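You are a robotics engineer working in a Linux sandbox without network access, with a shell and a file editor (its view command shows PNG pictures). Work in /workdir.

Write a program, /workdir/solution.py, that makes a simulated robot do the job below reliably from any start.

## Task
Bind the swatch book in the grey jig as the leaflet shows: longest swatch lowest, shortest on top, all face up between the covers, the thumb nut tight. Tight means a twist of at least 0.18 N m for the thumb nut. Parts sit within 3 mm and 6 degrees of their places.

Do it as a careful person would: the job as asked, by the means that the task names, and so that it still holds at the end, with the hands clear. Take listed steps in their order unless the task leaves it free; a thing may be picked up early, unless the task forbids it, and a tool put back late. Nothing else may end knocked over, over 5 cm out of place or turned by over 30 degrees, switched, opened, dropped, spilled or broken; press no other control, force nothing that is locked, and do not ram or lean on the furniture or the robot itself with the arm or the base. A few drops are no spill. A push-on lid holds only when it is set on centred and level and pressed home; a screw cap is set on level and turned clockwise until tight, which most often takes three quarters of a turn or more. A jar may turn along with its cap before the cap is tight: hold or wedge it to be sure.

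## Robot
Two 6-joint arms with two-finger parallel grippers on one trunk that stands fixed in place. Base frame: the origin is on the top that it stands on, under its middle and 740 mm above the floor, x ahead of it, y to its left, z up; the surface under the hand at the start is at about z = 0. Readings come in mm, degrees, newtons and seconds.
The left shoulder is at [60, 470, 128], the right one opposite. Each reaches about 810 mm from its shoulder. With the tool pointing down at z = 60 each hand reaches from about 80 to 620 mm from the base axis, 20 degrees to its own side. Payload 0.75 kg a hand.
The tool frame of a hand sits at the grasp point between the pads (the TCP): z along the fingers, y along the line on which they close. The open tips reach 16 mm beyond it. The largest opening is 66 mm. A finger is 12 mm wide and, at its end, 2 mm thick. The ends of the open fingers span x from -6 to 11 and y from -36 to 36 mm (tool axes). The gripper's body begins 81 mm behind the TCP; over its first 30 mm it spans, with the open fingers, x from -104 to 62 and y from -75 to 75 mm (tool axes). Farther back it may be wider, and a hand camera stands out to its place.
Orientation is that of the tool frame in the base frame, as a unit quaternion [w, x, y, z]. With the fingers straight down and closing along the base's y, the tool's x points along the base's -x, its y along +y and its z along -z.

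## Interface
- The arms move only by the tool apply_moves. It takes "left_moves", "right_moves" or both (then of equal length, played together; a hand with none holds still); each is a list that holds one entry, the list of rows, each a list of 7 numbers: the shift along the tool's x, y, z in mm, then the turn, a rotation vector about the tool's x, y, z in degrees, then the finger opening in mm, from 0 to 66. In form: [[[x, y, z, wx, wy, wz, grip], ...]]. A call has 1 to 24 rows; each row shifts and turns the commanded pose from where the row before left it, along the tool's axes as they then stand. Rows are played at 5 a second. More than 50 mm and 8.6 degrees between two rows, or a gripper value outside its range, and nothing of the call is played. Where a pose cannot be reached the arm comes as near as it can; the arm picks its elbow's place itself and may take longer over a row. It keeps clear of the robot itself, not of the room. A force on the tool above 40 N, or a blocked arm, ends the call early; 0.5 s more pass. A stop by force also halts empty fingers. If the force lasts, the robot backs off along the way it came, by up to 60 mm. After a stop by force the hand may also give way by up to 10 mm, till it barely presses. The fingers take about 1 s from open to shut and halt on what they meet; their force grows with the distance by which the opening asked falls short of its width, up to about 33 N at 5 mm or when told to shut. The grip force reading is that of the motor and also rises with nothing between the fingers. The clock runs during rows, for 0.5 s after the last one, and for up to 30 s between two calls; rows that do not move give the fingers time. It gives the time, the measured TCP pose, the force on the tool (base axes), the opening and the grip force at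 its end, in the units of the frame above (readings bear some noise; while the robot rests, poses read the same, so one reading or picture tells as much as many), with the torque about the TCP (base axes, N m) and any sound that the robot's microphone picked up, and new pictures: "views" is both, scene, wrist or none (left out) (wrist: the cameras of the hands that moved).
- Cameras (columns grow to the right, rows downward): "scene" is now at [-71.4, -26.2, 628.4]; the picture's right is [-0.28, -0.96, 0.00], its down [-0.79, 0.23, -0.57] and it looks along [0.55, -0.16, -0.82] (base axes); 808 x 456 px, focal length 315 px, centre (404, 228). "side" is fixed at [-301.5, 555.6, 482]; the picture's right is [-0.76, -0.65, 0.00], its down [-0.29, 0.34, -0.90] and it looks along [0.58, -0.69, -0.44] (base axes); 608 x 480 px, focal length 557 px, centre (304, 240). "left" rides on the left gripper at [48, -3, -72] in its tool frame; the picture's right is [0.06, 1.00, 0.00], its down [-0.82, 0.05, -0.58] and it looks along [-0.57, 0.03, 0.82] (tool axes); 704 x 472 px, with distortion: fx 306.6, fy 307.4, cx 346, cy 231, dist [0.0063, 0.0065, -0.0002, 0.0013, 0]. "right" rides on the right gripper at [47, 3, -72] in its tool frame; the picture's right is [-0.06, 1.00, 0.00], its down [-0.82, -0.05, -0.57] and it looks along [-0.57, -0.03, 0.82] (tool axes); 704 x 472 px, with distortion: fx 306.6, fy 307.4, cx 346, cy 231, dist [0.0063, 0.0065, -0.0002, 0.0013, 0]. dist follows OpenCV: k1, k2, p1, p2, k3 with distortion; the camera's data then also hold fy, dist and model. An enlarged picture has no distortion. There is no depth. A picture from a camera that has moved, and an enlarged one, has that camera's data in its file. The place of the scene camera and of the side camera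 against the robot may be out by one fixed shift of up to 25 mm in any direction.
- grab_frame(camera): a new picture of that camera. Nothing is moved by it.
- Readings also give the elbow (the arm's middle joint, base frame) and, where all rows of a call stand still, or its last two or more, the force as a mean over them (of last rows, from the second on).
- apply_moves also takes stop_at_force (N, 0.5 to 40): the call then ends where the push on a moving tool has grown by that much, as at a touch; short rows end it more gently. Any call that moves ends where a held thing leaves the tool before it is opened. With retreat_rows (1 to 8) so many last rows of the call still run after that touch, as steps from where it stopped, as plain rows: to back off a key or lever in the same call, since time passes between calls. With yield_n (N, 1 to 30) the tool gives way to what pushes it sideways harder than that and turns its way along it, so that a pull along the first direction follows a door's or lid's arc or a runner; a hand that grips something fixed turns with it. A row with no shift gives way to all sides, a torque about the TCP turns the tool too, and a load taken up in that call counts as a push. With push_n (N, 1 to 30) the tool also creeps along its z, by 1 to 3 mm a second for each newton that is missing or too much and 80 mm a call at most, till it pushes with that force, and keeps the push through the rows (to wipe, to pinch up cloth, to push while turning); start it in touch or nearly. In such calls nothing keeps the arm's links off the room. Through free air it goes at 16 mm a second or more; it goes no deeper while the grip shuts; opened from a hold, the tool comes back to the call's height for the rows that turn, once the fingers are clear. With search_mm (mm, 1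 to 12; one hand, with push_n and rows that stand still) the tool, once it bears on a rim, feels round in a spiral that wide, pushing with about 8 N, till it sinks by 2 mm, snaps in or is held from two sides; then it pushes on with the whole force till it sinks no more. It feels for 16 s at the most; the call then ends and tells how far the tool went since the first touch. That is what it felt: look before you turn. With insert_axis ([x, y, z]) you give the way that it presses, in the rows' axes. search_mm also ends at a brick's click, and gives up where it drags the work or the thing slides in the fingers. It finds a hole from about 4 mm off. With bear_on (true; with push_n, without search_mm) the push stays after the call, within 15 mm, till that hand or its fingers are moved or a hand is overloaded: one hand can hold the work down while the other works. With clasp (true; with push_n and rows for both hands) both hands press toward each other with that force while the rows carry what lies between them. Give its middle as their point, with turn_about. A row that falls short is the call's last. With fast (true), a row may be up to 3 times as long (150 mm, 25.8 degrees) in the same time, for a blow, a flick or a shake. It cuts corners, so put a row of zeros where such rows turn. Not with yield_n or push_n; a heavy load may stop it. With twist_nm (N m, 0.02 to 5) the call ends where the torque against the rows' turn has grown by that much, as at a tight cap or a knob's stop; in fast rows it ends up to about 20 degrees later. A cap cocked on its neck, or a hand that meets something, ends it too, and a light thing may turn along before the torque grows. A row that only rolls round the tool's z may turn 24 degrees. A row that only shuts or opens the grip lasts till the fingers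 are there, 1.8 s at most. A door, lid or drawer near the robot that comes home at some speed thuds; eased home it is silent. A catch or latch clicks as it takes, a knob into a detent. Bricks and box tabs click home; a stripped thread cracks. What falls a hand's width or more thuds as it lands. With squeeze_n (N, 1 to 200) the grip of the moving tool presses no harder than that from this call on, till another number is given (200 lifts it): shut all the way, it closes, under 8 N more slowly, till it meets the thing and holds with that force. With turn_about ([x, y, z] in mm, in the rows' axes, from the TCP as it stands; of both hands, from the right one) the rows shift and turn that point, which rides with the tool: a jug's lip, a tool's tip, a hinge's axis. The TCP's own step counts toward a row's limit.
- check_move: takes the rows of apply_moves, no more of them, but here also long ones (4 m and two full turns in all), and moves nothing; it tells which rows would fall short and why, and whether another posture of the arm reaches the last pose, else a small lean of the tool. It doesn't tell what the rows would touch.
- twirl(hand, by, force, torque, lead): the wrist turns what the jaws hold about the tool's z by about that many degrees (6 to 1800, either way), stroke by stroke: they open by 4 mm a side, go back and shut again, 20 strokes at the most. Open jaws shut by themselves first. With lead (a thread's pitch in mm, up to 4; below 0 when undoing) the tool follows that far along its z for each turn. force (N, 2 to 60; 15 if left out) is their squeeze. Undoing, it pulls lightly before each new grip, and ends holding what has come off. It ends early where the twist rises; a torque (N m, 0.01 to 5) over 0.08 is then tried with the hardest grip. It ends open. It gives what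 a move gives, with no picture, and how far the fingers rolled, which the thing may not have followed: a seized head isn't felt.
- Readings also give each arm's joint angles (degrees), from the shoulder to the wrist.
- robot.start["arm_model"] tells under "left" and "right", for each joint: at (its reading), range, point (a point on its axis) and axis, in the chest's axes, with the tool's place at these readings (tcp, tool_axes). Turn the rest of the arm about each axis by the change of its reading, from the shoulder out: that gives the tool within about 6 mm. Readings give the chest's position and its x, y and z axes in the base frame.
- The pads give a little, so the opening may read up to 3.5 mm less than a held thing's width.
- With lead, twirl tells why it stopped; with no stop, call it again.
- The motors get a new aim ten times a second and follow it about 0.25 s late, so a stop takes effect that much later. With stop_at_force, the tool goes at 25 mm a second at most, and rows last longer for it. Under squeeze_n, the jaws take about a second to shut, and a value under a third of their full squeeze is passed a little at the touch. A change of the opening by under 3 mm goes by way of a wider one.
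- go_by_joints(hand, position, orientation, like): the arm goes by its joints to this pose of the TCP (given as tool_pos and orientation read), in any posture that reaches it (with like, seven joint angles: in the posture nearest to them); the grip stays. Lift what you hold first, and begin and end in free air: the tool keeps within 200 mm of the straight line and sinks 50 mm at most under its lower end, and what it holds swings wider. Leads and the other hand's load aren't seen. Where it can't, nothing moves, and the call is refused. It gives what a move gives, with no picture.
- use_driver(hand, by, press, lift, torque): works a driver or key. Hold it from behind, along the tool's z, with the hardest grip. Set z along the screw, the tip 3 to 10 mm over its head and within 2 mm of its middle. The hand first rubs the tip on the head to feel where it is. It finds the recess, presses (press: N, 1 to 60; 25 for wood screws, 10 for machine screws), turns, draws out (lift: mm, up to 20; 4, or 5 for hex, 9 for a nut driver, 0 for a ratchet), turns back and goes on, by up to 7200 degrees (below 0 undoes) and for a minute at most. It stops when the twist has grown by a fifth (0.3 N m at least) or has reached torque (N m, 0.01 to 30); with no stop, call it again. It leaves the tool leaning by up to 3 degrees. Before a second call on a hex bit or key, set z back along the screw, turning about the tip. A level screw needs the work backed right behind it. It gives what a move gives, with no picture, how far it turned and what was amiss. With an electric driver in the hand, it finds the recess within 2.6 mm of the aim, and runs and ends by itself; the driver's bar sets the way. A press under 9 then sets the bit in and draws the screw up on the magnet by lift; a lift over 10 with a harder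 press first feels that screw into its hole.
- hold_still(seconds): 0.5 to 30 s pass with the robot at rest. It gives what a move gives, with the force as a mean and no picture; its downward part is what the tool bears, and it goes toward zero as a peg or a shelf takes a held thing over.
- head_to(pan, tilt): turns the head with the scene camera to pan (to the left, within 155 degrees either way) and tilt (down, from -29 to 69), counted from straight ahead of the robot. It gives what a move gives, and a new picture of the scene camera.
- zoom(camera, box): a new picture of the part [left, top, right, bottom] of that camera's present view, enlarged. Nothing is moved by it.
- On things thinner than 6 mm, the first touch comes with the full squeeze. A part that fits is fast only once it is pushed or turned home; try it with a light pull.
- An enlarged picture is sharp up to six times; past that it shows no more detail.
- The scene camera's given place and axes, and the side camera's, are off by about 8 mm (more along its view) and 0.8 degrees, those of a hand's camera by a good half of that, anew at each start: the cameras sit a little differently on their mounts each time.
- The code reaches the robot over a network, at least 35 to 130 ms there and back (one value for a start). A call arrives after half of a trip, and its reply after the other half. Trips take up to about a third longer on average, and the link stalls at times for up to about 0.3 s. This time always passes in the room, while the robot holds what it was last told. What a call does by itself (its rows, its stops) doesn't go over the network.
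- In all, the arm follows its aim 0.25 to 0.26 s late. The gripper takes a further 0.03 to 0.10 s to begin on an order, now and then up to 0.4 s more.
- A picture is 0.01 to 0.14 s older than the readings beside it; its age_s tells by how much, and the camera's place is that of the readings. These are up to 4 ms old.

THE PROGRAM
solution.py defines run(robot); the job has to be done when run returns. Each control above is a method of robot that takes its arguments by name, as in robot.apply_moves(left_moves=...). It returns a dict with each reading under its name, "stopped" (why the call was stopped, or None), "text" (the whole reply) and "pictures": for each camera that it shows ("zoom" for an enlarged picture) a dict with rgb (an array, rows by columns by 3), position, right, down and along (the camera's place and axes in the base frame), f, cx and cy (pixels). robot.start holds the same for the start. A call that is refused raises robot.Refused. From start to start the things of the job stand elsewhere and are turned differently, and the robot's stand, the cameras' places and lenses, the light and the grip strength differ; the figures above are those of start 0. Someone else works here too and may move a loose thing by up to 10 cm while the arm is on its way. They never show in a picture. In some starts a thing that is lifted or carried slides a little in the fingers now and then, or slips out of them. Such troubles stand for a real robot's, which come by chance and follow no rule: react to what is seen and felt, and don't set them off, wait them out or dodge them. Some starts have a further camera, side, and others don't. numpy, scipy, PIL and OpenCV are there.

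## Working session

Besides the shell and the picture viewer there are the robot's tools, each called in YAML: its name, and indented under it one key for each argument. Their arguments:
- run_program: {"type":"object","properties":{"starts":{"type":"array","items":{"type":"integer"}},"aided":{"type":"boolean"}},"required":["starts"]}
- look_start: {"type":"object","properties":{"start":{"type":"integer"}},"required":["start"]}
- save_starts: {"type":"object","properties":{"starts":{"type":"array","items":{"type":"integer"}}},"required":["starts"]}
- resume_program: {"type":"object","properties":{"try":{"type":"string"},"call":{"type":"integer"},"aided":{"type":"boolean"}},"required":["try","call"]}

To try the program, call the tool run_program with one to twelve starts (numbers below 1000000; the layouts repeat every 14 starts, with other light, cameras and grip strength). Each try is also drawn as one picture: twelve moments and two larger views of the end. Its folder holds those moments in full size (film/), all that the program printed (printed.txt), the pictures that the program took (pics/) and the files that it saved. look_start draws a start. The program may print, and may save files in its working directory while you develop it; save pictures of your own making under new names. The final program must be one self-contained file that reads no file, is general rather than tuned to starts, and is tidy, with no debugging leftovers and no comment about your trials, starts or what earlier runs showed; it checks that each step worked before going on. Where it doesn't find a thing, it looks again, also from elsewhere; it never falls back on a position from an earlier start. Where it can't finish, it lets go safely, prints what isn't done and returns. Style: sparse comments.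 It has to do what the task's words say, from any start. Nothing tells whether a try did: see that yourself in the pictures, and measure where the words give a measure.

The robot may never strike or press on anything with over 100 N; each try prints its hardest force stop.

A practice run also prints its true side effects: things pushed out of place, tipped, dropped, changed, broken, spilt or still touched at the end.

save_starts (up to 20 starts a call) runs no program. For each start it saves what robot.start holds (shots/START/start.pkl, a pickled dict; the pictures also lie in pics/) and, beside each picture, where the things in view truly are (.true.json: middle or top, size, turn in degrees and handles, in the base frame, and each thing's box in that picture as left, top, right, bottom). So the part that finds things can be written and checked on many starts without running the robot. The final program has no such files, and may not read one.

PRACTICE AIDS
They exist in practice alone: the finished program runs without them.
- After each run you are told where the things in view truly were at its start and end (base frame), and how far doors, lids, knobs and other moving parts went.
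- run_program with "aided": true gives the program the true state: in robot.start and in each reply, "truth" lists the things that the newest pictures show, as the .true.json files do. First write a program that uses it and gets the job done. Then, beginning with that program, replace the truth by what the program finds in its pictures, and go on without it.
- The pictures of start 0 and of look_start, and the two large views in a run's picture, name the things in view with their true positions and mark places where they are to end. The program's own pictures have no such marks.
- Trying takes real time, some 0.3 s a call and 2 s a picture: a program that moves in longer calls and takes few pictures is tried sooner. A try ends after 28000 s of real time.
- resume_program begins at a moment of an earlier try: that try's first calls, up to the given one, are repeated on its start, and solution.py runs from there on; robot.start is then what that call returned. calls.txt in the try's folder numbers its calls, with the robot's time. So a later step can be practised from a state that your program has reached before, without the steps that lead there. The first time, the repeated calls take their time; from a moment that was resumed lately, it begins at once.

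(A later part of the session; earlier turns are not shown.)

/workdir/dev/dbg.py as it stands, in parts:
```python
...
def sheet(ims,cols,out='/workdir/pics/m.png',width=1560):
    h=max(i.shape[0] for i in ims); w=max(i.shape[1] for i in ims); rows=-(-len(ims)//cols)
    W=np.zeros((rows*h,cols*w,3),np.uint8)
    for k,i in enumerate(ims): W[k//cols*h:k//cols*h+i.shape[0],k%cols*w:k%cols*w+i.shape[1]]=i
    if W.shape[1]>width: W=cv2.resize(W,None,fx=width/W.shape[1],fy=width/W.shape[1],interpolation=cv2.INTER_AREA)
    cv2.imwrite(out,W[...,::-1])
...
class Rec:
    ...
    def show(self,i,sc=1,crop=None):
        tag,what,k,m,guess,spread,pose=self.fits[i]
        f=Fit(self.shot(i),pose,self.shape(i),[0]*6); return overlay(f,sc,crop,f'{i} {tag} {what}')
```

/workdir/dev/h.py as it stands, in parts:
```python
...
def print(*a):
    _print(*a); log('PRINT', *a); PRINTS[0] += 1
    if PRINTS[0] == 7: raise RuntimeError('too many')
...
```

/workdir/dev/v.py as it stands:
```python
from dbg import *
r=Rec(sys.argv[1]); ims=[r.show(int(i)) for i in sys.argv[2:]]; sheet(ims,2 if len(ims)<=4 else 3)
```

```bash
cd /workdir/dev; cat > t39.py <<'E'
from dbg import *
for s in (1,2,10,6,12,8,9,11,3,4):
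    r=Rec(f'032_start{s}')
    print(s,' '.join('%d:%.0e'%(i,np.abs(f[4][:3,:3]@f[4][:3,:3].T-np.eye(3)).max()) for i,f in enumerate(r.fits) if f[1]=='jig_shape' and i%2==0 and i>100))
E
python3 t39.py
```

```text
1 102:6e-13 112:3e-12 116:1e-11 126:5e-11 130:2e-10 140:9e-10 144:2e-10 154:8e-10 158:4e-09 164:6e-08 170:1e-06 190:5e-06 196:2e-05 198:9e-05 204:4e-04 206:2e-03 212:7e-03 214:3e-02 220:1e-01 222:7e-01 224:7e-01 226:7e-01
2 102:2e-10 106:7e-13 116:3e-12 120:1e-11 132:5e-11 136:7e-10 146:3e-09 150:1e-08 162:6e-08 170:2e-07 178:4e-06 180:8e-05 190:3e-04 210:1e-03 216:6e-03 218:2e-02 224:1e-01 226:6e-01 228:6e-01 230:6e-01
10 110:2e-12 114:9e-12 124:4e-11 128:2e-10 138:7e-10 142:2e-10 152:8e-10 156:3e-09 168:1e-08 176:2e-07 178:4e-06 184:7e-05 190:1e-03 208:5e-03 214:2e-02 216:9e-02 220:5e-01 222:5e-01
6 106:4e-10 110:5e-13 120:2e-12 124:9e-12 134:4e-11 138:2e-09 148:7e-09 156:3e-08 166:1e-07 174:2e-06 176:4e-05 182:8e-04 188:1e-02 190:6e-02 192:3e-01 194:2e+00 196:2e+00
12 106:3e-09 118:1e-08 124:6e-08 134:3e-07 138:1e-06 148:5e-06 156:2e-05 170:8e-05 174:4e-04 184:1e-03 192:3e-02 194:1e-01 196:7e-01 198:7e-01 200:7e-01
8 102:3e-09 112:1e-08 124:6e-08 130:2e-07 142:1e-06 146:4e-06 156:2e-05 164:8e-05 174:3e-04 178:1e-03 188:6e-03 196:3e-02 206:1e-01 210:7e-01 212:7e-01
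9 
11 106:2e-09 110:8e-09 120:3e-08 128:1e-07 138:6e-07 144:2e-06 154:1e-05 158:4e-05 168:2e-04 172:2e-14 184:8e-14 188:8e-04 198:3e-03 204:1e-02 212:6e-02
3 102:1e-12 112:5e-12 116:2e-11 130:8e-11 134:4e-10 144:2e-09 148:4e-10 158:2e-09 166:3e-08 168:5e-07 174:2e-06 194:9e-06 200:4e-05 202:2e-04 208:7e-04 210:3e-03
4 102:9e-12 112:4e-11 116:2e-10 128:7e-10 132:3e-11 144:1e-10 148:3e-09 158:1e-08 166:2e-07 168:4e-06 174:2e-05 200:7e-05 206:3e-04 208:1e-03
```

```bash
cd /workdir; for s in 6 8 9 11; do echo "=== $s"; grep -n "PRINT\|^add" runs/032_start$s/log.txt | cut -c1-140; done; sed -n 1,200p runs/032_start6/log.txt | cut -c1-250 | awk '/^add/{c++} c==1' | head -70
```

```text
=== 6
8:add ['back cover'] call 14 t 41
50:PRINT Trying again: the fingers missed the back cover
60:add ['176 mm swatch'] call 74 t 130
96:add ['164 mm swatch'] call 117 t 193
130:add ['152 mm swatch'] call 158 t 251
164:add ['140 mm swatch'] call 200 t 300
201:add ['128 mm swatch'] call 249 t 366
235:add ['116 mm swatch'] call 291 t 426
269:add ['104 mm swatch'] call 335 t 484
303:add ['92 mm swatch'] call 379 t 538
337:add ['front cover'] call 420 t 593
442:PRINT Trying again: the book does not show in the jig
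450:PRINT Trying again: the left camera does not show the jig
458:PRINT Not done: the left camera does not show the jig. Still to be fitted: thumb nut.
=== 8
9:add ['back cover'] call 17 t 45
63:PRINT Trying again: the fingers missed the back cover
75:add ['176 mm swatch'] call 107 t 181
109:add ['164 mm swatch'] call 148 t 231
155:add ['152 mm swatch'] call 229 t 350
189:add ['140 mm swatch'] call 272 t 398
227:add ['128 mm swatch'] call 312 t 450
277:add ['116 mm swatch'] call 389 t 562
313:add ['104 mm swatch'] call 427 t 609
347:add ['92 mm swatch'] call 466 t 656
393:add ['front cover'] call 541 t 766
434:PRINT Trying again: the front cover is not where it was
454:PRINT Trying again: the front cover is not where it was
469:PRINT Trying again: the right hand cannot reach there
477:PRINT Trying again: the right camera does not show the jig
487:PRINT Trying again: the right hand met something: stopped in row 6 (right hand): the force on the tool passed its limit at 51 N (the rea
493:PRINT Trying again: the right hand cannot reach there
539:    if PRINTS[0] == 7: raise RuntimeError('too many')
543:PRINT ^^^^^^^^^^^^^^^^^^^^^^^^^^
545:    if PRINTS[0] == 7: raise RuntimeError('too many')
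=== 9
8:add ['back cover'] call 14 t 40
50:PRINT Trying again: the fingers missed the back cover
65:PRINT Trying again: the left hand cannot reach there
85:PRINT Trying again: the back cover is not where it was
104:PRINT Trying again: the fingers missed the back cover
124:PRINT Trying again: the back cover is not where it was
143:PRINT Trying again: the fingers missed the back cover
162:PRINT Trying again: the fingers missed the back cover
193:    if PRINTS[0] == 7: raise RuntimeError('too many')
197:PRINT ^^^^^^^^^^^^^^^^^^^^^^^^^^
199:    if PRINTS[0] == 7: raise RuntimeError('too many')
=== 11
8:add ['back cover'] call 14 t 40
24:PRINT Trying again: the left hand met something: stopped in row 6 (left hand): the held thing left the tool; the commanded pose is now th
70:PRINT Trying again: the back cover is not where it was
88:PRINT Trying again: the back cover is not where it was
107:PRINT Trying again: the fingers missed the back cover
125:PRINT Trying again: the back cover is not where it was
144:add ['176 mm swatch'] call 141 t 232
178:add ['164 mm swatch'] call 189 t 297
212:add ['152 mm swatch'] call 236 t 361
247:add ['140 mm swatch'] call 282 t 414
300:add ['128 mm swatch'] call 363 t 525
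334:add ['116 mm swatch'] call 414 t 588
368:add ['104 mm swatch'] call 454 t 638
403:add ['92 mm swatch'] call 508 t 711
461:PRINT Trying again: the 92 mm swatch is not where it was
479:PRINT Trying again: the 92 mm swatch is not where it was
516:    if PRINTS[0] == 7: raise RuntimeError('too many')
520:PRINT ^^^^^^^^^^^^^^^^^^^^^^^^^^
522:    if PRINTS[0] == 7: raise RuntimeError('too many')
add ['back cover'] call 14 t 41
way_for ['back cover'] call 14 t 41
   way left (0, 0) True
sight ['left', 'back cover'] call 16 t 52
  #14 sight/see_jig jig_shape [378.6  48.8  -1.    0.5   0.4  -0.2] d [-0.7 -0.2  1.3  0.5  0.4 -0. ] sup [1.0, 1.0]
  #15 sight/see_jig jig_shape [378.5  48.9  -1.    0.6   0.5  -0.2] d [-0.8 -0.1  1.3  0.6  0.5 -0. ] sup [1.0, 1.0]
  #16 sight/see_post tip_shape [375.4  46.6  74.4  -0.   -0.   -0.2] d [-3.8 -1.4 -0.  -0.  -0.  -0. ] sup [0.22]
   POST [0. 0.] jig [379.2  48.   -0.6   0.   -0.   -0.2]
  #17 look_for/match back cover [391.  333.5  23.3   2.4   0.5  86.4] d [ 0.3  7.3  6.8 -3.4 -2.   0.4] sup [1.0, 0.94, 1.0]
seize ['left', 'back cover'] call 21 t 66
  #18 seize/match back cover [392.8 331.9  21.    0.1   0.2  85. ] d [ 0.7  1.6  0.9  0.2  0.1 -1.4] sup [1.0, 0.89, 0.0]
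    sink add/seize True -0.4,0.1,6.8 0.7,0.0,3.7 -0.8,-0.7,0.5 rot [-0.2  0.2  0.1] F [1.1, -0.3, 2.6] elbow 109
  #19 seize/match back cover [393.1 331.5  20.9   0.    0.1  84.7] d [-0.4 -0.2 -0.2  0.1  0.1 -0.3] sup [1.0, 0.89, 0.0]
    sink add/seize True -1.2,-1.3,10.7 0.1,1.1,4.8 -0.9,0.2,1.5 -0.5,0.4,-0.6 rot [ 0.  -0.2  0.1] F [-1.2, 0.2, 1.4] elbow 110
put_in ['left'] call 32 t 80
hover ['left'] call 32 t 80
  #20 see_held/match back cover [378.1  50.5  95.    0.5   0.6   0.6] d [ 0.3  1.5 -0.2 -0.2  0.7  0.6] sup [0.97, 0.89, 0.0]
    sink put_in/hover True 1.3,2.5,11.6 0.9,-0.0,6.5 1.3,-0.8,5.2 0.7,-0.6,2.1 -0.2,0.1,-0.8 rot [0.2 1.  0.1] F [-0.1, -1.2, 1.0] elbow 71
    sink add/put_in True -0.2,0.1,24.3 -0.1,0.4,15.5 0.0,0.0,8.3 -0.0,0.2,4.1 0.5,-1.0,1.2 -0.2,-0.5,0.1 rot [-0.1  0.9 -0. ] F [-0.3, -0.7, 1.4] elbow 74
  #21 see_held/match back cover [376.5  47.7  58.7  -0.    0.3  -0.5] d [-0.2  0.3  0.2  0.1 -0.6 -0.3] sup [1.0, 0.89, 0.0]
   PUT [-2.8 -0.2 59.3 -0.   0.3 -0.3] post [0. 0.]
lower ['left'] call 44 t 94
    sink settle/lower True -1.3,-0.2,32.3 -1.3,0.2,23.4 -0.9,-0.0,14.7 -0.7,-0.9,7.6 1.1,-0.6,4.8 0.1,-0.3,2.3 0.0,-0.5,0.2 rot [ 0.1 -0.2 -0.1] F [0.3, -1.1, 1.5] elbow 77
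  #22 see_held/match back cover [377.7  47.9  26.5   0.   -0.1  -0.4] d [-0.   0.5 -0.1 -0.   0.1 -0.1] sup [0.9, 0.83, 0.0]
    mv lower/nudge miss [-3.7 -0.6 -0.8] F [-6.2, 6.9, -0.6] w 52.8 part [ 0.3 -0.9 26.2  0.2 -0.  -0.5]
inspect ['left', 'back cover'] call 53 t 104
sight ['left', 'back cover'] call 53 t 104
  #23 sight/see_jig jig_shape [379.3  48.4  -1.2   0.1   0.   -0.1] d [ 0.1  0.4 -0.6  0.1  0.   0.1] sup [1.0, 1.0]
  #24 sight/see_jig jig_shape [379.3  48.4  -1.2   0.1   0.1  -0. ] d [ 0.1  0.4 -0.6  0.1  0.1  0.1] sup [1.0, 1.0]
  #25 sight/see_post tip_shape [380.5  48.3  73.9  -0.    0.   -0.2] d [ 1.1  0.2  0.  -0.   0.  -0. ] sup [0.78]
   POST [1.1 0.2] jig [379.4  48.2  -1.1   0.    0.   -0.2]
  #26 inspect/match back cover [380.4  48.4  24.2  -0.3  -0.7   0. ] d [ 1.   0.2  0.3 -0.3 -0.7  0.2] sup [0.94, 0.61, 0.0]
  #27 inspect/match back cover [380.7  48.4  24.1  -0.3  -0.1   0.1] d [ 1.3  0.3  0.2 -0.3 -0.1  0.3] sup [0.96, 0.89, 0.0]
  #28 settle/inspect back cover [380.5  48.4  24.   -0.3  -0.5   0. ] d [ 1.1  0.2  0.2 -0.3 -0.5  0.2] sup [0.95, 0.61, 0.0]
  #29 inspect/match back cover [354.9  47.6  90.   -0.1   0.8  -0.3] d [-24.4  -0.6  66.2  -0.1   0.8  -0.1] sup [0.9, 1.0, 0.0]
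   IN JIG [-24.4  -0.6  91.2  -0.1   0.8  -0.1] want z 25.0 post [1.1 0.2]
seize ['left', 'back cover'] call 56 t 107
  #30 seize/match back cover [345.1  46.6 103.9  -0.9   3.   -0.6] d [-10.   -1.1  13.7  -0.8   2.2  -0.3] sup [0.59, 0.94, 0.0]
    sink settle/seize True -0.1,0.2,7.0 -0.1,0.6,3.9 0.4,-0.4,2.1 0.1,-0.1,0.7 rot [-0.6 -0.1  0. ] F [3.5, -6.2, 0.5] elbow 71
  #31 seize/match back cover [340.5  48.5 104.8  -0.6   1.6  -0.1] d [-4.8  1.8  0.7  0.3 -1.4  0.5] sup [0.77, 1.0, 0.0]
    sink settle/seize True 5.6,-1.3,11.3 1.3,-0.9,6.6 0.9,-0.4,6.6 0.7,-0.1,4.9 -0.3,0.0,2.0 -0.1,-0.1,1.2 1.0,0.4,-0.7 -0.4,0.6,-0.8 rot [-1.   2.6  0. ] F [-0.2, 0.8, 0.6] elbow 74
TROUBLE in seize the fingers missed the back cover
PRINT Trying again: the fingers missed the back cover
recover [] call 71 t 127
inspect ['left', 'back cover'] call 72 t 129
sight ['left', 'back cover'] call 72 t 129
  #32 sight/see_jig jig_shape [379.3  48.2  -0.9  -0.    0.   -0.2] d [-0.1  0.1  0.2 -0.   0.  -0. ] sup [1.0, 1.0]
  #33 sight/see_jig jig_shape [379.3  48.2  -0.9  -0.    0.   -0.2] d [-0.1  0.1  0.2 -0.   0.  -0. ] sup [1.0, 1.0]
  #34 sight/see_post tip_shape [380.4  48.4  74.1   0.    0.   -0.2] d [ 0.5  0.  -0.   0.   0.  -0. ] sup [0.79]
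   POST [1.1 0.1] jig [379.4  48.3  -0.9   0.    0.   -0.2]
  #35 inspect/match back cover [380.2  48.5  24.5   0.1  -0.7   0. ] d [ 0.9  0.2  0.4  0.1 -0.7  0.2] sup [0.93, 0.89, 0.0]
   IN JIG [ 0.9  0.2 25.4  0.1 -0.7  0.2] want z 25.0 post [1.1 0.1]
```

```bash
cd /workdir/dev; python3 v.py 032_start6 26 29 25 35; grep -n "IN JIG\|inspect\|POST" ../runs/032_start9/log.txt | cut -c1-200 | head -30
```

```text
15:   POST [0. 0.] jig [376.   47.7   0.6   0.    0.   -0.5]
33:inspect ['left', 'back cover'] call 58 t 110
38:   POST [ 1.1 -0.8] jig [376.   47.6   0.6   0.    0.   -0.5]
39:  #26 inspect/match back cover [376.4  46.9  26.8   0.   -1.   -0.4] d [ 0.4 -0.7  1.2  0.  -1.   0.1] sup [0.93, 0.39, 0.0]
40:  #27 inspect/match back cover [376.9  47.   26.3  -0.1  -0.2  -0.3] d [ 0.9 -0.6  0.6 -0.1 -0.2  0.2] sup [1.0, 0.89, 0.0]
41:  #28 settle/inspect back cover [376.4  46.9  26.8   0.   -1.   -0.4] d [ 0.3 -0.7  1.2  0.  -1.   0.1] sup [0.93, 0.39, 0.0]
42:  #29 inspect/match back cover [347.9  45.5  96.7   0.1   0.5  -0.6] d [-28.1  -2.3  71.    0.1   0.5  -0.1] sup [0.88, 0.94, 0.0]
43:   IN JIG [-28.1  -2.3  96.    0.1   0.5  -0.1] want z 25.0 post [ 1.1 -0.8]
52:inspect ['left', 'back cover'] call 75 t 133
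57:   POST [ 1.2 -0.7] jig [376.   47.8   0.6   0.    0.   -0.5]
58:  #35 inspect/match back cover [376.4  47.1  26.8  -0.   -1.   -0.4] d [ 0.4 -0.7  1.2 -0.  -1.   0.1] sup [0.9, 0.39, 0.0]
59:  #36 inspect/match back cover [377.1  47.2  26.2  -0.   -0.2  -0.3] d [ 1.1 -0.6  0.6 -0.  -0.2  0.2] sup [0.99, 0.78, 0.0]
60:  #37 settle/inspect back cover [376.4  47.1  26.8  -0.   -0.9  -0.4] d [ 0.4 -0.7  1.2 -0.  -0.9  0.1] sup [0.91, 0.39, 0.0]
61:  #38 inspect/match back cover [378.   50.8  78.5   4.5  28.2   7.8] d [ 1.9  3.  52.9  4.4 28.3  8.3] sup [0.7, 1.0, 0.0]
62:   IN JIG [ 1.9  3.  77.9  4.4 28.3  8.3] want z 25.0 post [ 1.2 -0.7]
67:inspect ['left', 'back cover'] call 77 t 135
72:   POST [ 1.2 -0.7] jig [376.1  47.5   0.6   0.   -0.   -0.5]
73:  #42 inspect/match back cover [376.4  46.8  26.7  -0.1  -0.9  -0.4] d [ 0.3 -0.6  1.2 -0.1 -0.9  0.1] sup [0.91, 0.56, 0.0]
74:  #43 inspect/match back cover [377.   46.9  26.2  -0.5  -0.2  -0.3] d [ 0.9 -0.5  0.6 -0.5 -0.2  0.2] sup [1.0, 0.89, 0.0]
75:  #44 settle/inspect back cover [376.4  46.8  26.7  -0.1  -0.9  -0.4] d [ 0.3 -0.6  1.1 -0.1 -0.9  0.1] sup [0.91, 0.56, 0.0]
76:  #45 inspect/match back cover [348.1  45.5  96.5   0.    0.5  -0.6] d [-28.   -2.2  70.9   0.    0.5  -0.1] sup [0.89, 0.89, 0.0]
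77:   IN JIG [-28.   -2.2  95.9   0.    0.5  -0.1] want z 25.0 post [ 1.2 -0.7]
87:inspect ['left', 'back cover'] call 85 t 151
92:   POST [ 1.2 -0.7] jig [375.8  47.6   0.4  -0.    0.   -0.5]
93:  #53 inspect/match back cover [376.4  47.   26.5  -0.1  -0.8  -0.3] d [ 0.6 -0.6  1.1 -0.1 -0.8  0.1] sup [0.9, 0.39, 0.0]
94:  #54 inspect/match back cover [376.9  47.1  25.9  -0.4  -0.1  -0.3] d [ 1.1 -0.5  0.5 -0.4 -0.1  0.2] sup [0.99, 0.83, 0.0]
95:  #55 settle/inspect back cover [376.4  47.   26.5  -0.1  -0.8  -0.3] d [ 0.6 -0.6  1.1 -0.1 -0.8  0.1] sup [0.9, 0.39, 0.0]
96:  #56 inspect/match back cover [347.7  46.   96.4   0.2   0.5  -0.5] d [-28.1  -1.9  71.    0.2   0.5  -0.1] sup [0.87, 0.94, 0.0]
97:   IN JIG [-28.1  -1.9  96.    0.2   0.5  -0.1] want z 25.0 post [ 1.2 -0.7]
106:inspect ['left', 'back cover'] call 98 t 172
```

View /workdir/pics/m.png

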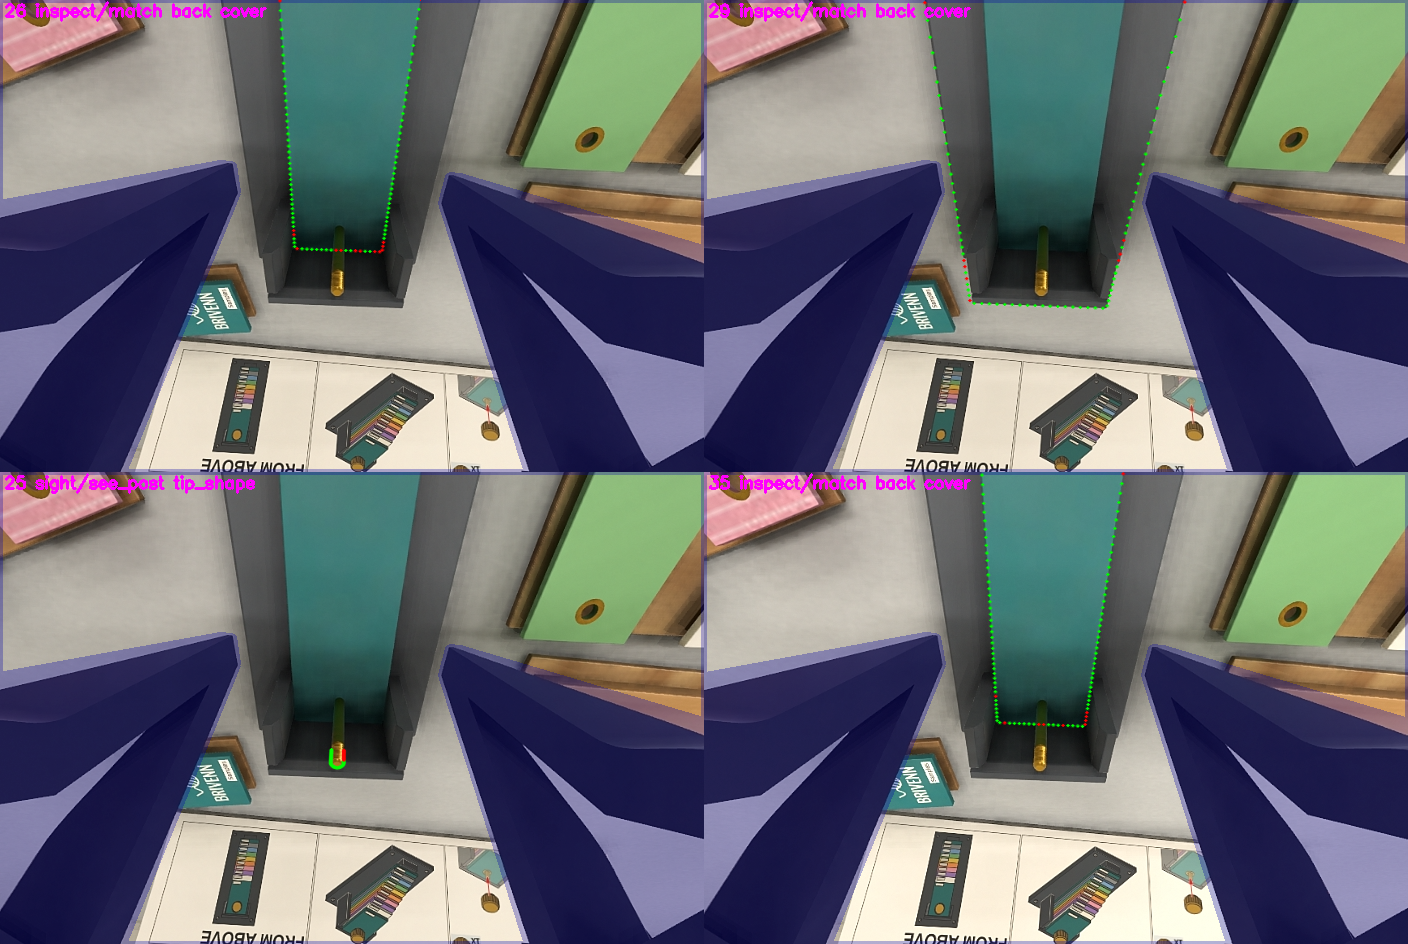

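```bash
cd /workdir; ls runs/032_start1; grep -n "PRINT" runs/032_start{2,10,12}/log.txt | cut -c1-150; echo; grep -n "^square_up\|BOOK\|NUT \|TWIST\|^screw\|^finish\|^pinch" runs/032_start1/log.txt | cut -c1-200 | head -60
```

```text
calls.txt
film
film.png
log.txt
more.pkl
pics
printed.txt
rec.pkl
solution.py
runs/032_start2/log.txt:130:PRINT Trying again: the 152 mm swatch is not where it was
runs/032_start2/log.txt:566:PRINT Trying again: the left camera does not show the jig
runs/032_start2/log.txt:576:PRINT Trying again: the left camera does not show the jig
runs/032_start2/log.txt:586:PRINT Not done: the left camera does not show the jig. Still to be fitted: nothing.
runs/032_start10/log.txt:24:PRINT Trying again: the left hand met something: stopped in row 6 (left hand): the held thing left the tool; the commanded
runs/032_start10/log.txt:68:PRINT Trying again: this is not the 176 mm swatch
runs/032_start10/log.txt:536:PRINT Trying again: the book does not show in the jig
runs/032_start10/log.txt:546:PRINT Trying again: the right camera does not show the jig
runs/032_start10/log.txt:556:PRINT Not done: the right camera does not show the jig. Still to be fitted: nothing.
runs/032_start12/log.txt:443:PRINT Trying again: the right camera does not show the jig
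runs/032_start12/log.txt:451:PRINT Trying again: the right camera does not show the jig
runs/032_start12/log.txt:459:PRINT Not done: the right camera does not show the jig. Still to be fitted: thumb nut.

352:square_up [] call 433 t 630
359:   BOOK [ 1.8 -0.6  0.   0.   0.  -0.3] cover [ 0.6 -0.7 -0.5 -0.1  0.6 -0.2]
360:pinch ['right'] call 435 t 635
365:pinch ['right'] call 450 t 654
376:   BOOK [ 2.6  0.3  0.1 -0.   0.   0.2] cover [ 1.9 -0.1 -0.9 -0.   0.1  2.9]
398:screw ['right'] call 493 t 716
399:  TWIST 0.1 [[0.03, 0.29, 0.06]]
403:   NUT [ 1.5 -0.6 85.1] in tool [2.7 0.1 5.7] w 25.1 ff 30.0
404:  TWIST 0.1 [[0.11, 0.19, 0.1]]
408:   NUT [ 1.6 -1.  84.2] in tool [2.2 0.9 4.8] w 24.9 ff 30.3
409:  TWIST 0.1 [[0.11, -0.12, 0.12]]
413:   NUT [ 1.6 -0.9 83.9] in tool [2.8 0.5 7.5] w 25.3 ff 29.9
414:  TWIST 0.1 [[-0.09, 0.05, 0.08]]
418:   NUT [ 1.5 -0.6 82.8] in tool [2.  0.4 5.6] w 24.5 ff 30.0
419:  TWIST 0.1 [[0.08, 0.04, 0.08]]
423:   NUT [ 1.9 -0.4 82.2] in tool [1.7 0.4 4.9] w 24.4 ff 30.2
424:  TWIST 0.1 [[-0.08, 0.25, 0.09]]
428:   NUT [ 1.8 -0.4 80.9] in tool [2.9 0.2 8.4] w 24.6 ff 30.6
429:  TWIST 0.1 [[-0.08, -0.04, 0.12]]
433:   NUT [ 1.2 -0.1 80. ] in tool [1.5 0.8 6.7] w 24.7 ff 30.0
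434:  TWIST 0.1 [[-0.08, 0.09, -0.14]]
439:   NUT [ 1.4 -1.2 79. ] in tool [1.6 0.9 5.1] w 24.8 ff 30.0
440:  TWIST 0.28 [[-0.01, 0.0, 0.25]]
444:   NUT [ 1.2 -1.1 79.1] in tool [1.8 0.1 5.7] w 24.9 ff 29.8
445:  TWIST 0.28 [[0.05, -0.02, 0.25]]
450:   NUT [ 1.3 -1.4 79.4] in tool [1.6 0.1 7.4] w 25.1 ff 29.8
451:  TWIST 0.26 [[-0.04, 0.08, -0.06]]
458:   NUT [ 1.4 -1.2 79.6] in tool [1.1 0.2 3.7] w 24.9 ff 29.8
459:  TWIST 0.24 [[-0.11, 0.12, -0.16]]
461:finish [] call 590 t 909
462:square_up [] call 590 t 909
470:   BOOK [ 1.6 -1.6  0.4  0.   0.  -3.3] cover [ 0.8 -0.5 -0.5  0.1  0.4  0.4]
471:pinch ['right'] call 597 t 923
484:   BOOK [ 1.5 -2.3  0.5  0.   0.  -3.6] cover [ 0.1 -0.  -0.2 -0.   0.9  0.2]
485:pinch ['right'] call 609 t 944
496:   BOOK [ 1.4 -1.9 -0.1  0.   0.  -3.4] cover [ 0.  -0.4 -0.5 -0.1  0.7  0.4]
497:pinch ['right'] call 618 t 961
510:   BOOK [ 0.7 -1.7 -1.5  0.  -0.  -1.7] cover [-2.2 -7.2 -2.5  0.   1.1 -1.4]
511:pinch ['right'] call 632 t 983
523:finish [] call 646 t 1007
524:square_up [] call 646 t 1007
533:finish [] call 648 t 1010
534:square_up [] call 648 t 1010
```

```bash
cd /workdir/dev; python3 - <<'E'
from dbg import *
r=Rec('032_start1')
idx=[i for i,f in enumerate(r.fits) if f[1]=='book_shape']
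print(idx)
r2=Rec('032_start2'); idx2=[i for i,f in enumerate(r2.fits) if f[1]=='book_shape']; print(idx2)
ims=[r.show(i,2.2,(230,0,470,330)) for i in idx[:4]]+[r2.show(i,2.2,(230,0,470,330)) for i in idx2[1:3]]
sheet(ims,3)
E
```

```text
[159, 166, 191, 199, 207, 215]
[174, 181, 212, 220]
```

View /workdir/pics/m.png

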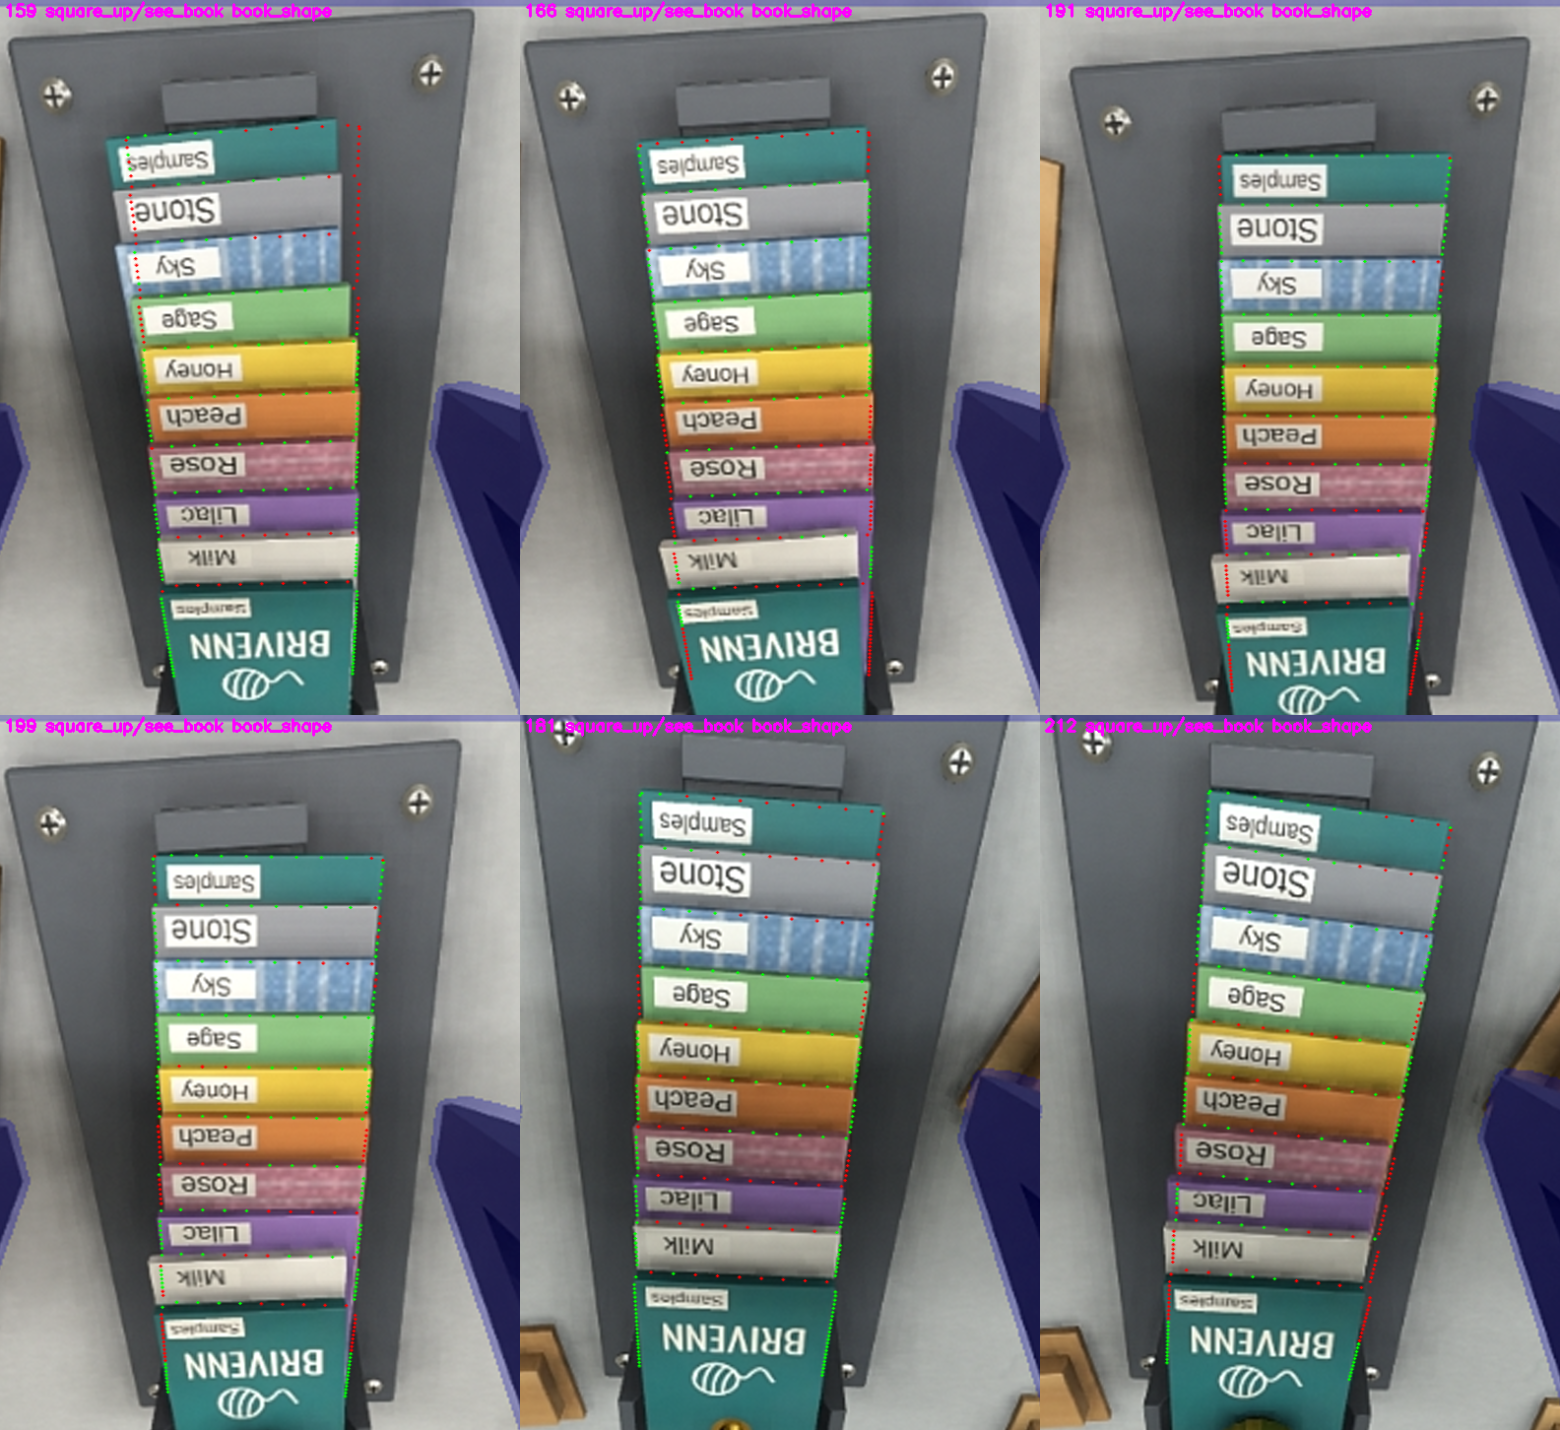

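```bash
cd /workdir; grep -l "twirl" dev/e*.py; for r in runs/0{28,29,32}_start*; do echo "$r $(grep -A1 'TWIST 0.2' $r/log.txt | grep -v '^--' | grep 'TWIST\|STOPPED' | sed 's/STOPPED apply_moves stopped in row/ST/; s/(right hand)//; s/(left hand)//; s/the torque.*//; s/TWIST//; s/\[\[[^,]*, [^,]*,//; s/\]\]//' | tr -d '\n' | tr -s ' ' | cut -c1-200)"; done; grep -h -A1 'TWIST 0.2' runs/032_start3/log.txt | cut -c1-400 | head; cat dev/e12.py | head -50
```

```text
runs/028_start0 
runs/028_start1 
runs/028_start10 
runs/028_start2 
runs/028_start7 
runs/028_start9 
runs/029_start10 
runs/029_start11 
runs/029_start12 
runs/029_start13  0.28 0.3 0.28 0.0 ST 17 : 0.26 -0.06 ST 6 : 
runs/029_start2 
runs/029_start3 
runs/029_start4 
runs/029_start5  0.28 -0.1 ST 20 : 0.28 0.3 0.26 -0.15 ST 9 : 
runs/029_start6  0.28 -0.05 ST 11 : 0.28 -0.08 ST 12 : 
runs/029_start7  0.28 -0.18 ST 12 : 0.28 -0.14 ST 4 : 
runs/029_start8 
runs/029_start9 
runs/032_start1  0.28 0.25 0.28 0.25 0.26 -0.06 ST 21 : 0.24 -0.16 ST 10 : 
runs/032_start10  0.28 0.38 0.28 -0.09 ST 18 : 0.26 -0.14 ST 6 : 
runs/032_start11 
runs/032_start12 
runs/032_start2  0.28 0.24 0.28 0.26 0.26 0.17 0.24 0.19 0.22 -0.06 ST 16 : 0.21 0.14
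runs/032_start3  0.28 -0.14 ST 9 : 0.28 -0.03 ST 16 : 
runs/032_start4  0.28 0.23 0.28 0.26 0.26 0.22 0.24 0.18 0.22 -0.14 ST 16 : 0.21 -0.09 ST 16 : 
runs/032_start6 
runs/032_start8 
runs/032_start9 
  TWIST 0.28 [[-0.08, 0.15, -0.14]]
  STOPPED apply_moves stopped in row 9 (right hand): the torque grew by the amount asked; the commanded pose is now the measured one
--
  TWIST 0.28 [[-0.06, 0.14, -0.03]]
  STOPPED apply_moves stopped in row 16 (right hand): the torque grew by the amount asked; the commanded pose is now the measured one
def experiment(robot):
    b = restore(robot, BLOB); h = b.hands[1]
    def state(tag):
        r = robot.grab_frame(camera='scene'); t = {x['name']: x for x in r['truth']}
        log('  ', tag, 'call', CALLS[0], [(k[:5], *map(int, t[k]['centre']), int(t[k]['yaw'])) for k in t if 'swatch' in k or 'cover' in k or 'nut' in k])
    state('before')
    b.square_up(h, True); state('squared')
    h, _ = b.fetch(NUT, shift(466, -336, 15) @ inv(h.offset))
    b.screw(h); state('screwed')
    b.square_up(h, False); state('end')
```

```bash
cd /workdir; sed -n 118,131p runs/032_start2/log.txt | cut -c1-200; sed -n 60,69p runs/032_start10/log.txt | cut -c1-200; grep -h "BOOK" runs/032_start{3,4,10,6,12}/log.txt
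```

```text
   way left (0, 0) True
sight ['left', '152 mm swatch'] call 159 t 250
  #54 sight/see_jig jig_shape [379.   59.8   2.8  -0.    0.   -0.6] d [-0.1  0.2  0.  -0.   0.  -0. ] sup [1.0, 1.0]
  #55 sight/see_jig jig_shape [379.   59.8   2.8  -0.    0.   -0.6] d [-0.1  0.2  0.  -0.   0.  -0. ] sup [1.0, 1.0]
  #56 sight/see_post tip_shape [378.6  60.   77.8   0.   -0.   -0.6] d [-0.2  0.1  0.   0.  -0.  -0. ] sup [0.98]
   POST [-0.4  0.2] jig [379.   59.8   2.8   0.    0.   -0.6]
  #57 look_for/match 152 mm swatch [326.8 362.2  35.5  -1.8  -0.7 -19.9] d [-37.4  31.3  13.1  -1.6  -1.    2.1] sup [0.48, 0.21, 0.0, 0.14]
  #58 look_for/match 152 mm swatch [336.5 318.5  20.   -1.2   0.6 -20.4] d [-11.9  -5.6  -2.5  -1.3   0.4   1.6] sup [0.48, 0.67, 0.12, 0.18]
  #59 add/look_for 152 mm swatch [336.3 318.7  20.2  -1.9   0.3 -20.3] d [-12.2  -5.5  -2.2  -2.   -0.1   1.7] sup [0.48, 1.0, 0.25, 0.18]
  #60 look_for/match 152 mm swatch [319.5 364.7  38.8   2.9  -6.2 -21.9] d [-45.1  30.9  16.4   4.   -5.5   0.1] sup [0.27, 0.11, 0.0, 0.29]
  #61 look_for/match 152 mm swatch [336.2 319.2  31.8  15.4   8.7 -21.2] d [-12.5  -5.1   9.4  13.4  11.4   0.6] sup [0.34, 0.11, 0.39]
  #62 add/look_for 152 mm swatch [335.7 319.8  32.7  14.5   8.9 -21.3] d [-13.3  -4.7  10.3  12.5  11.5   0.5] sup [0.62, 0.28, 0.39]
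PRINT Trying again: the 152 mm swatch is not where it was
recover [] call 163 t 262
way_for ['176 mm swatch'] call 93 t 169
   way left (20, 0) True
sight ['left', '176 mm swatch'] call 94 t 169
  #35 sight/see_jig jig_shape [374.7 -53.3  -1.1   0.    0.    0.3] d [ 0.2 -0.1  0.3  0.   0.   0.1] sup [1.0, 1.0]
  #36 sight/see_jig jig_shape [374.7 -53.3  -1.1   0.1   0.    0.3] d [ 0.2 -0.1  0.3  0.1  0.   0.1] sup [1.0, 1.0]
  #37 sight/see_post tip_shape [377.2 -52.7  73.9   0.    0.    0.3] d [ 2.4  0.8  0.   0.   0.  -0. ] sup [0.62]
   POST [0. 0.] jig [374.7 -53.4  -1.1   0.    0.    0.3]
  #38 look_for/match 176 mm swatch [279.7 278.3  15.    0.4   1.8  17.8] d [ 8.2  0.6 -2.   0.6  1.7 -0.2] sup [0.98, 1.0, 0.75, 1.0]
PRINT Trying again: this is not the 176 mm swatch
recover [] call 98 t 181
   BOOK [ 0.6  0.2 -0.  -0.  -0.   0.3] cover [ 0.5  0.1 -0.1 -0.  -0.1  0.2]
   BOOK [ 1.   0.4 -0.1 -0.  -0.  -0.3] cover [ 0.9  0.8 -0.1 -0.  -0.   0.1]
   BOOK [-0.8  0.9  1.2 -0.   0.  -3.6] cover [-2.9  0.7  0.6  0.1  1.3 -4.4]
   BOOK [ 0.8  2.1  1.3 -0.   0.   0. ] cover [-0.3  0.   0.1 -0.   0.4 -2.4]
   BOOK [ 1.6  1.5  0.7 -0.   0.   0.3] cover [-0.1 -0.2 -0.3  0.   0.5 -1.9]
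   BOOK [-0.3  0.   1.6 -0.   0.   0.8] cover [-1.1 -0.6  0.8 -0.   0.5  0.1]
   BOOK [ 2.6 -0.7 -0.2  0.  -0.  -0.4] cover [ 2.1 -0.3 -0.2  0.   0.1  0.2]
   BOOK [-0.  -0.8  0.1  0.  -0.  -2.9] cover [-0.4  0.4  0.1 -0.   0.  -1. ]
   BOOK [ 2.3 -0.5  1.   0.   0.   0.1] cover [ 0.6  0.7  0.3 -0.   0.4  1.9]
   BOOK [-0.9  0.8 -0.1 -0.  -0.   1. ] cover [-0.2  0.3 -0.  -0.  -0.3  0.1]
   BOOK [ 1.3  1.4 -0.1 -0.  -0.   0.3] cover [ 1.9  1.3 -0.  -0.1 -0.2 -0.1]
   BOOK [ 1.2  0.5  0.  -0.  -0.  -0.4] cover [ 1.9  0.9 -0.1 -0.  -0.3 -0.2]
   BOOK [-1.   0.3 -1.5 -0.  -0.  -2.1] cover [-1.2  0.2 -0.9 -0.2 -0.1 -2. ]
   BOOK [ 1.   1.3 -0.1 -0.   0.   0.7] cover [ 1.   1.  -0.4 -0.   0.   0.4]
   BOOK [ 2.   1.6 -0.5 -0.  -0.   0.1] cover [ 1.5  1.  -0.7  0.   0.2 -1. ]
   BOOK [ 2.   0.3 -0.5  0.   0.  -0.8] cover [ 0.7  0.8 -1.2 -0.   0.5 -0.3]
   BOOK [ 1.  -0.9  0.9  0.   0.  -0.5] cover [-1.1 -0.5 -0.7 -0.1  1.   0.1]
```

```bash
cd /workdir/dev; python3 - <<'E'
from dbg import *
r=Rec('032_start2'); r2=Rec('032_start10')
i=[k for k,f in enumerate(r.fits) if f[1]=='152 mm swatch' and 'look_for' in f[0]]; print(i)
j=[k for k,f in enumerate(r2.fits) if f[1]=='176 mm swatch' and 'look_for' in f[0]]; print(j)
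sheet([r.show(59),r.show(i[6]),r2.show(38),r2.show(j[1])],2)
E
```

```text
[57, 58, 59, 60, 61, 62, 66]
[38, 42]
```

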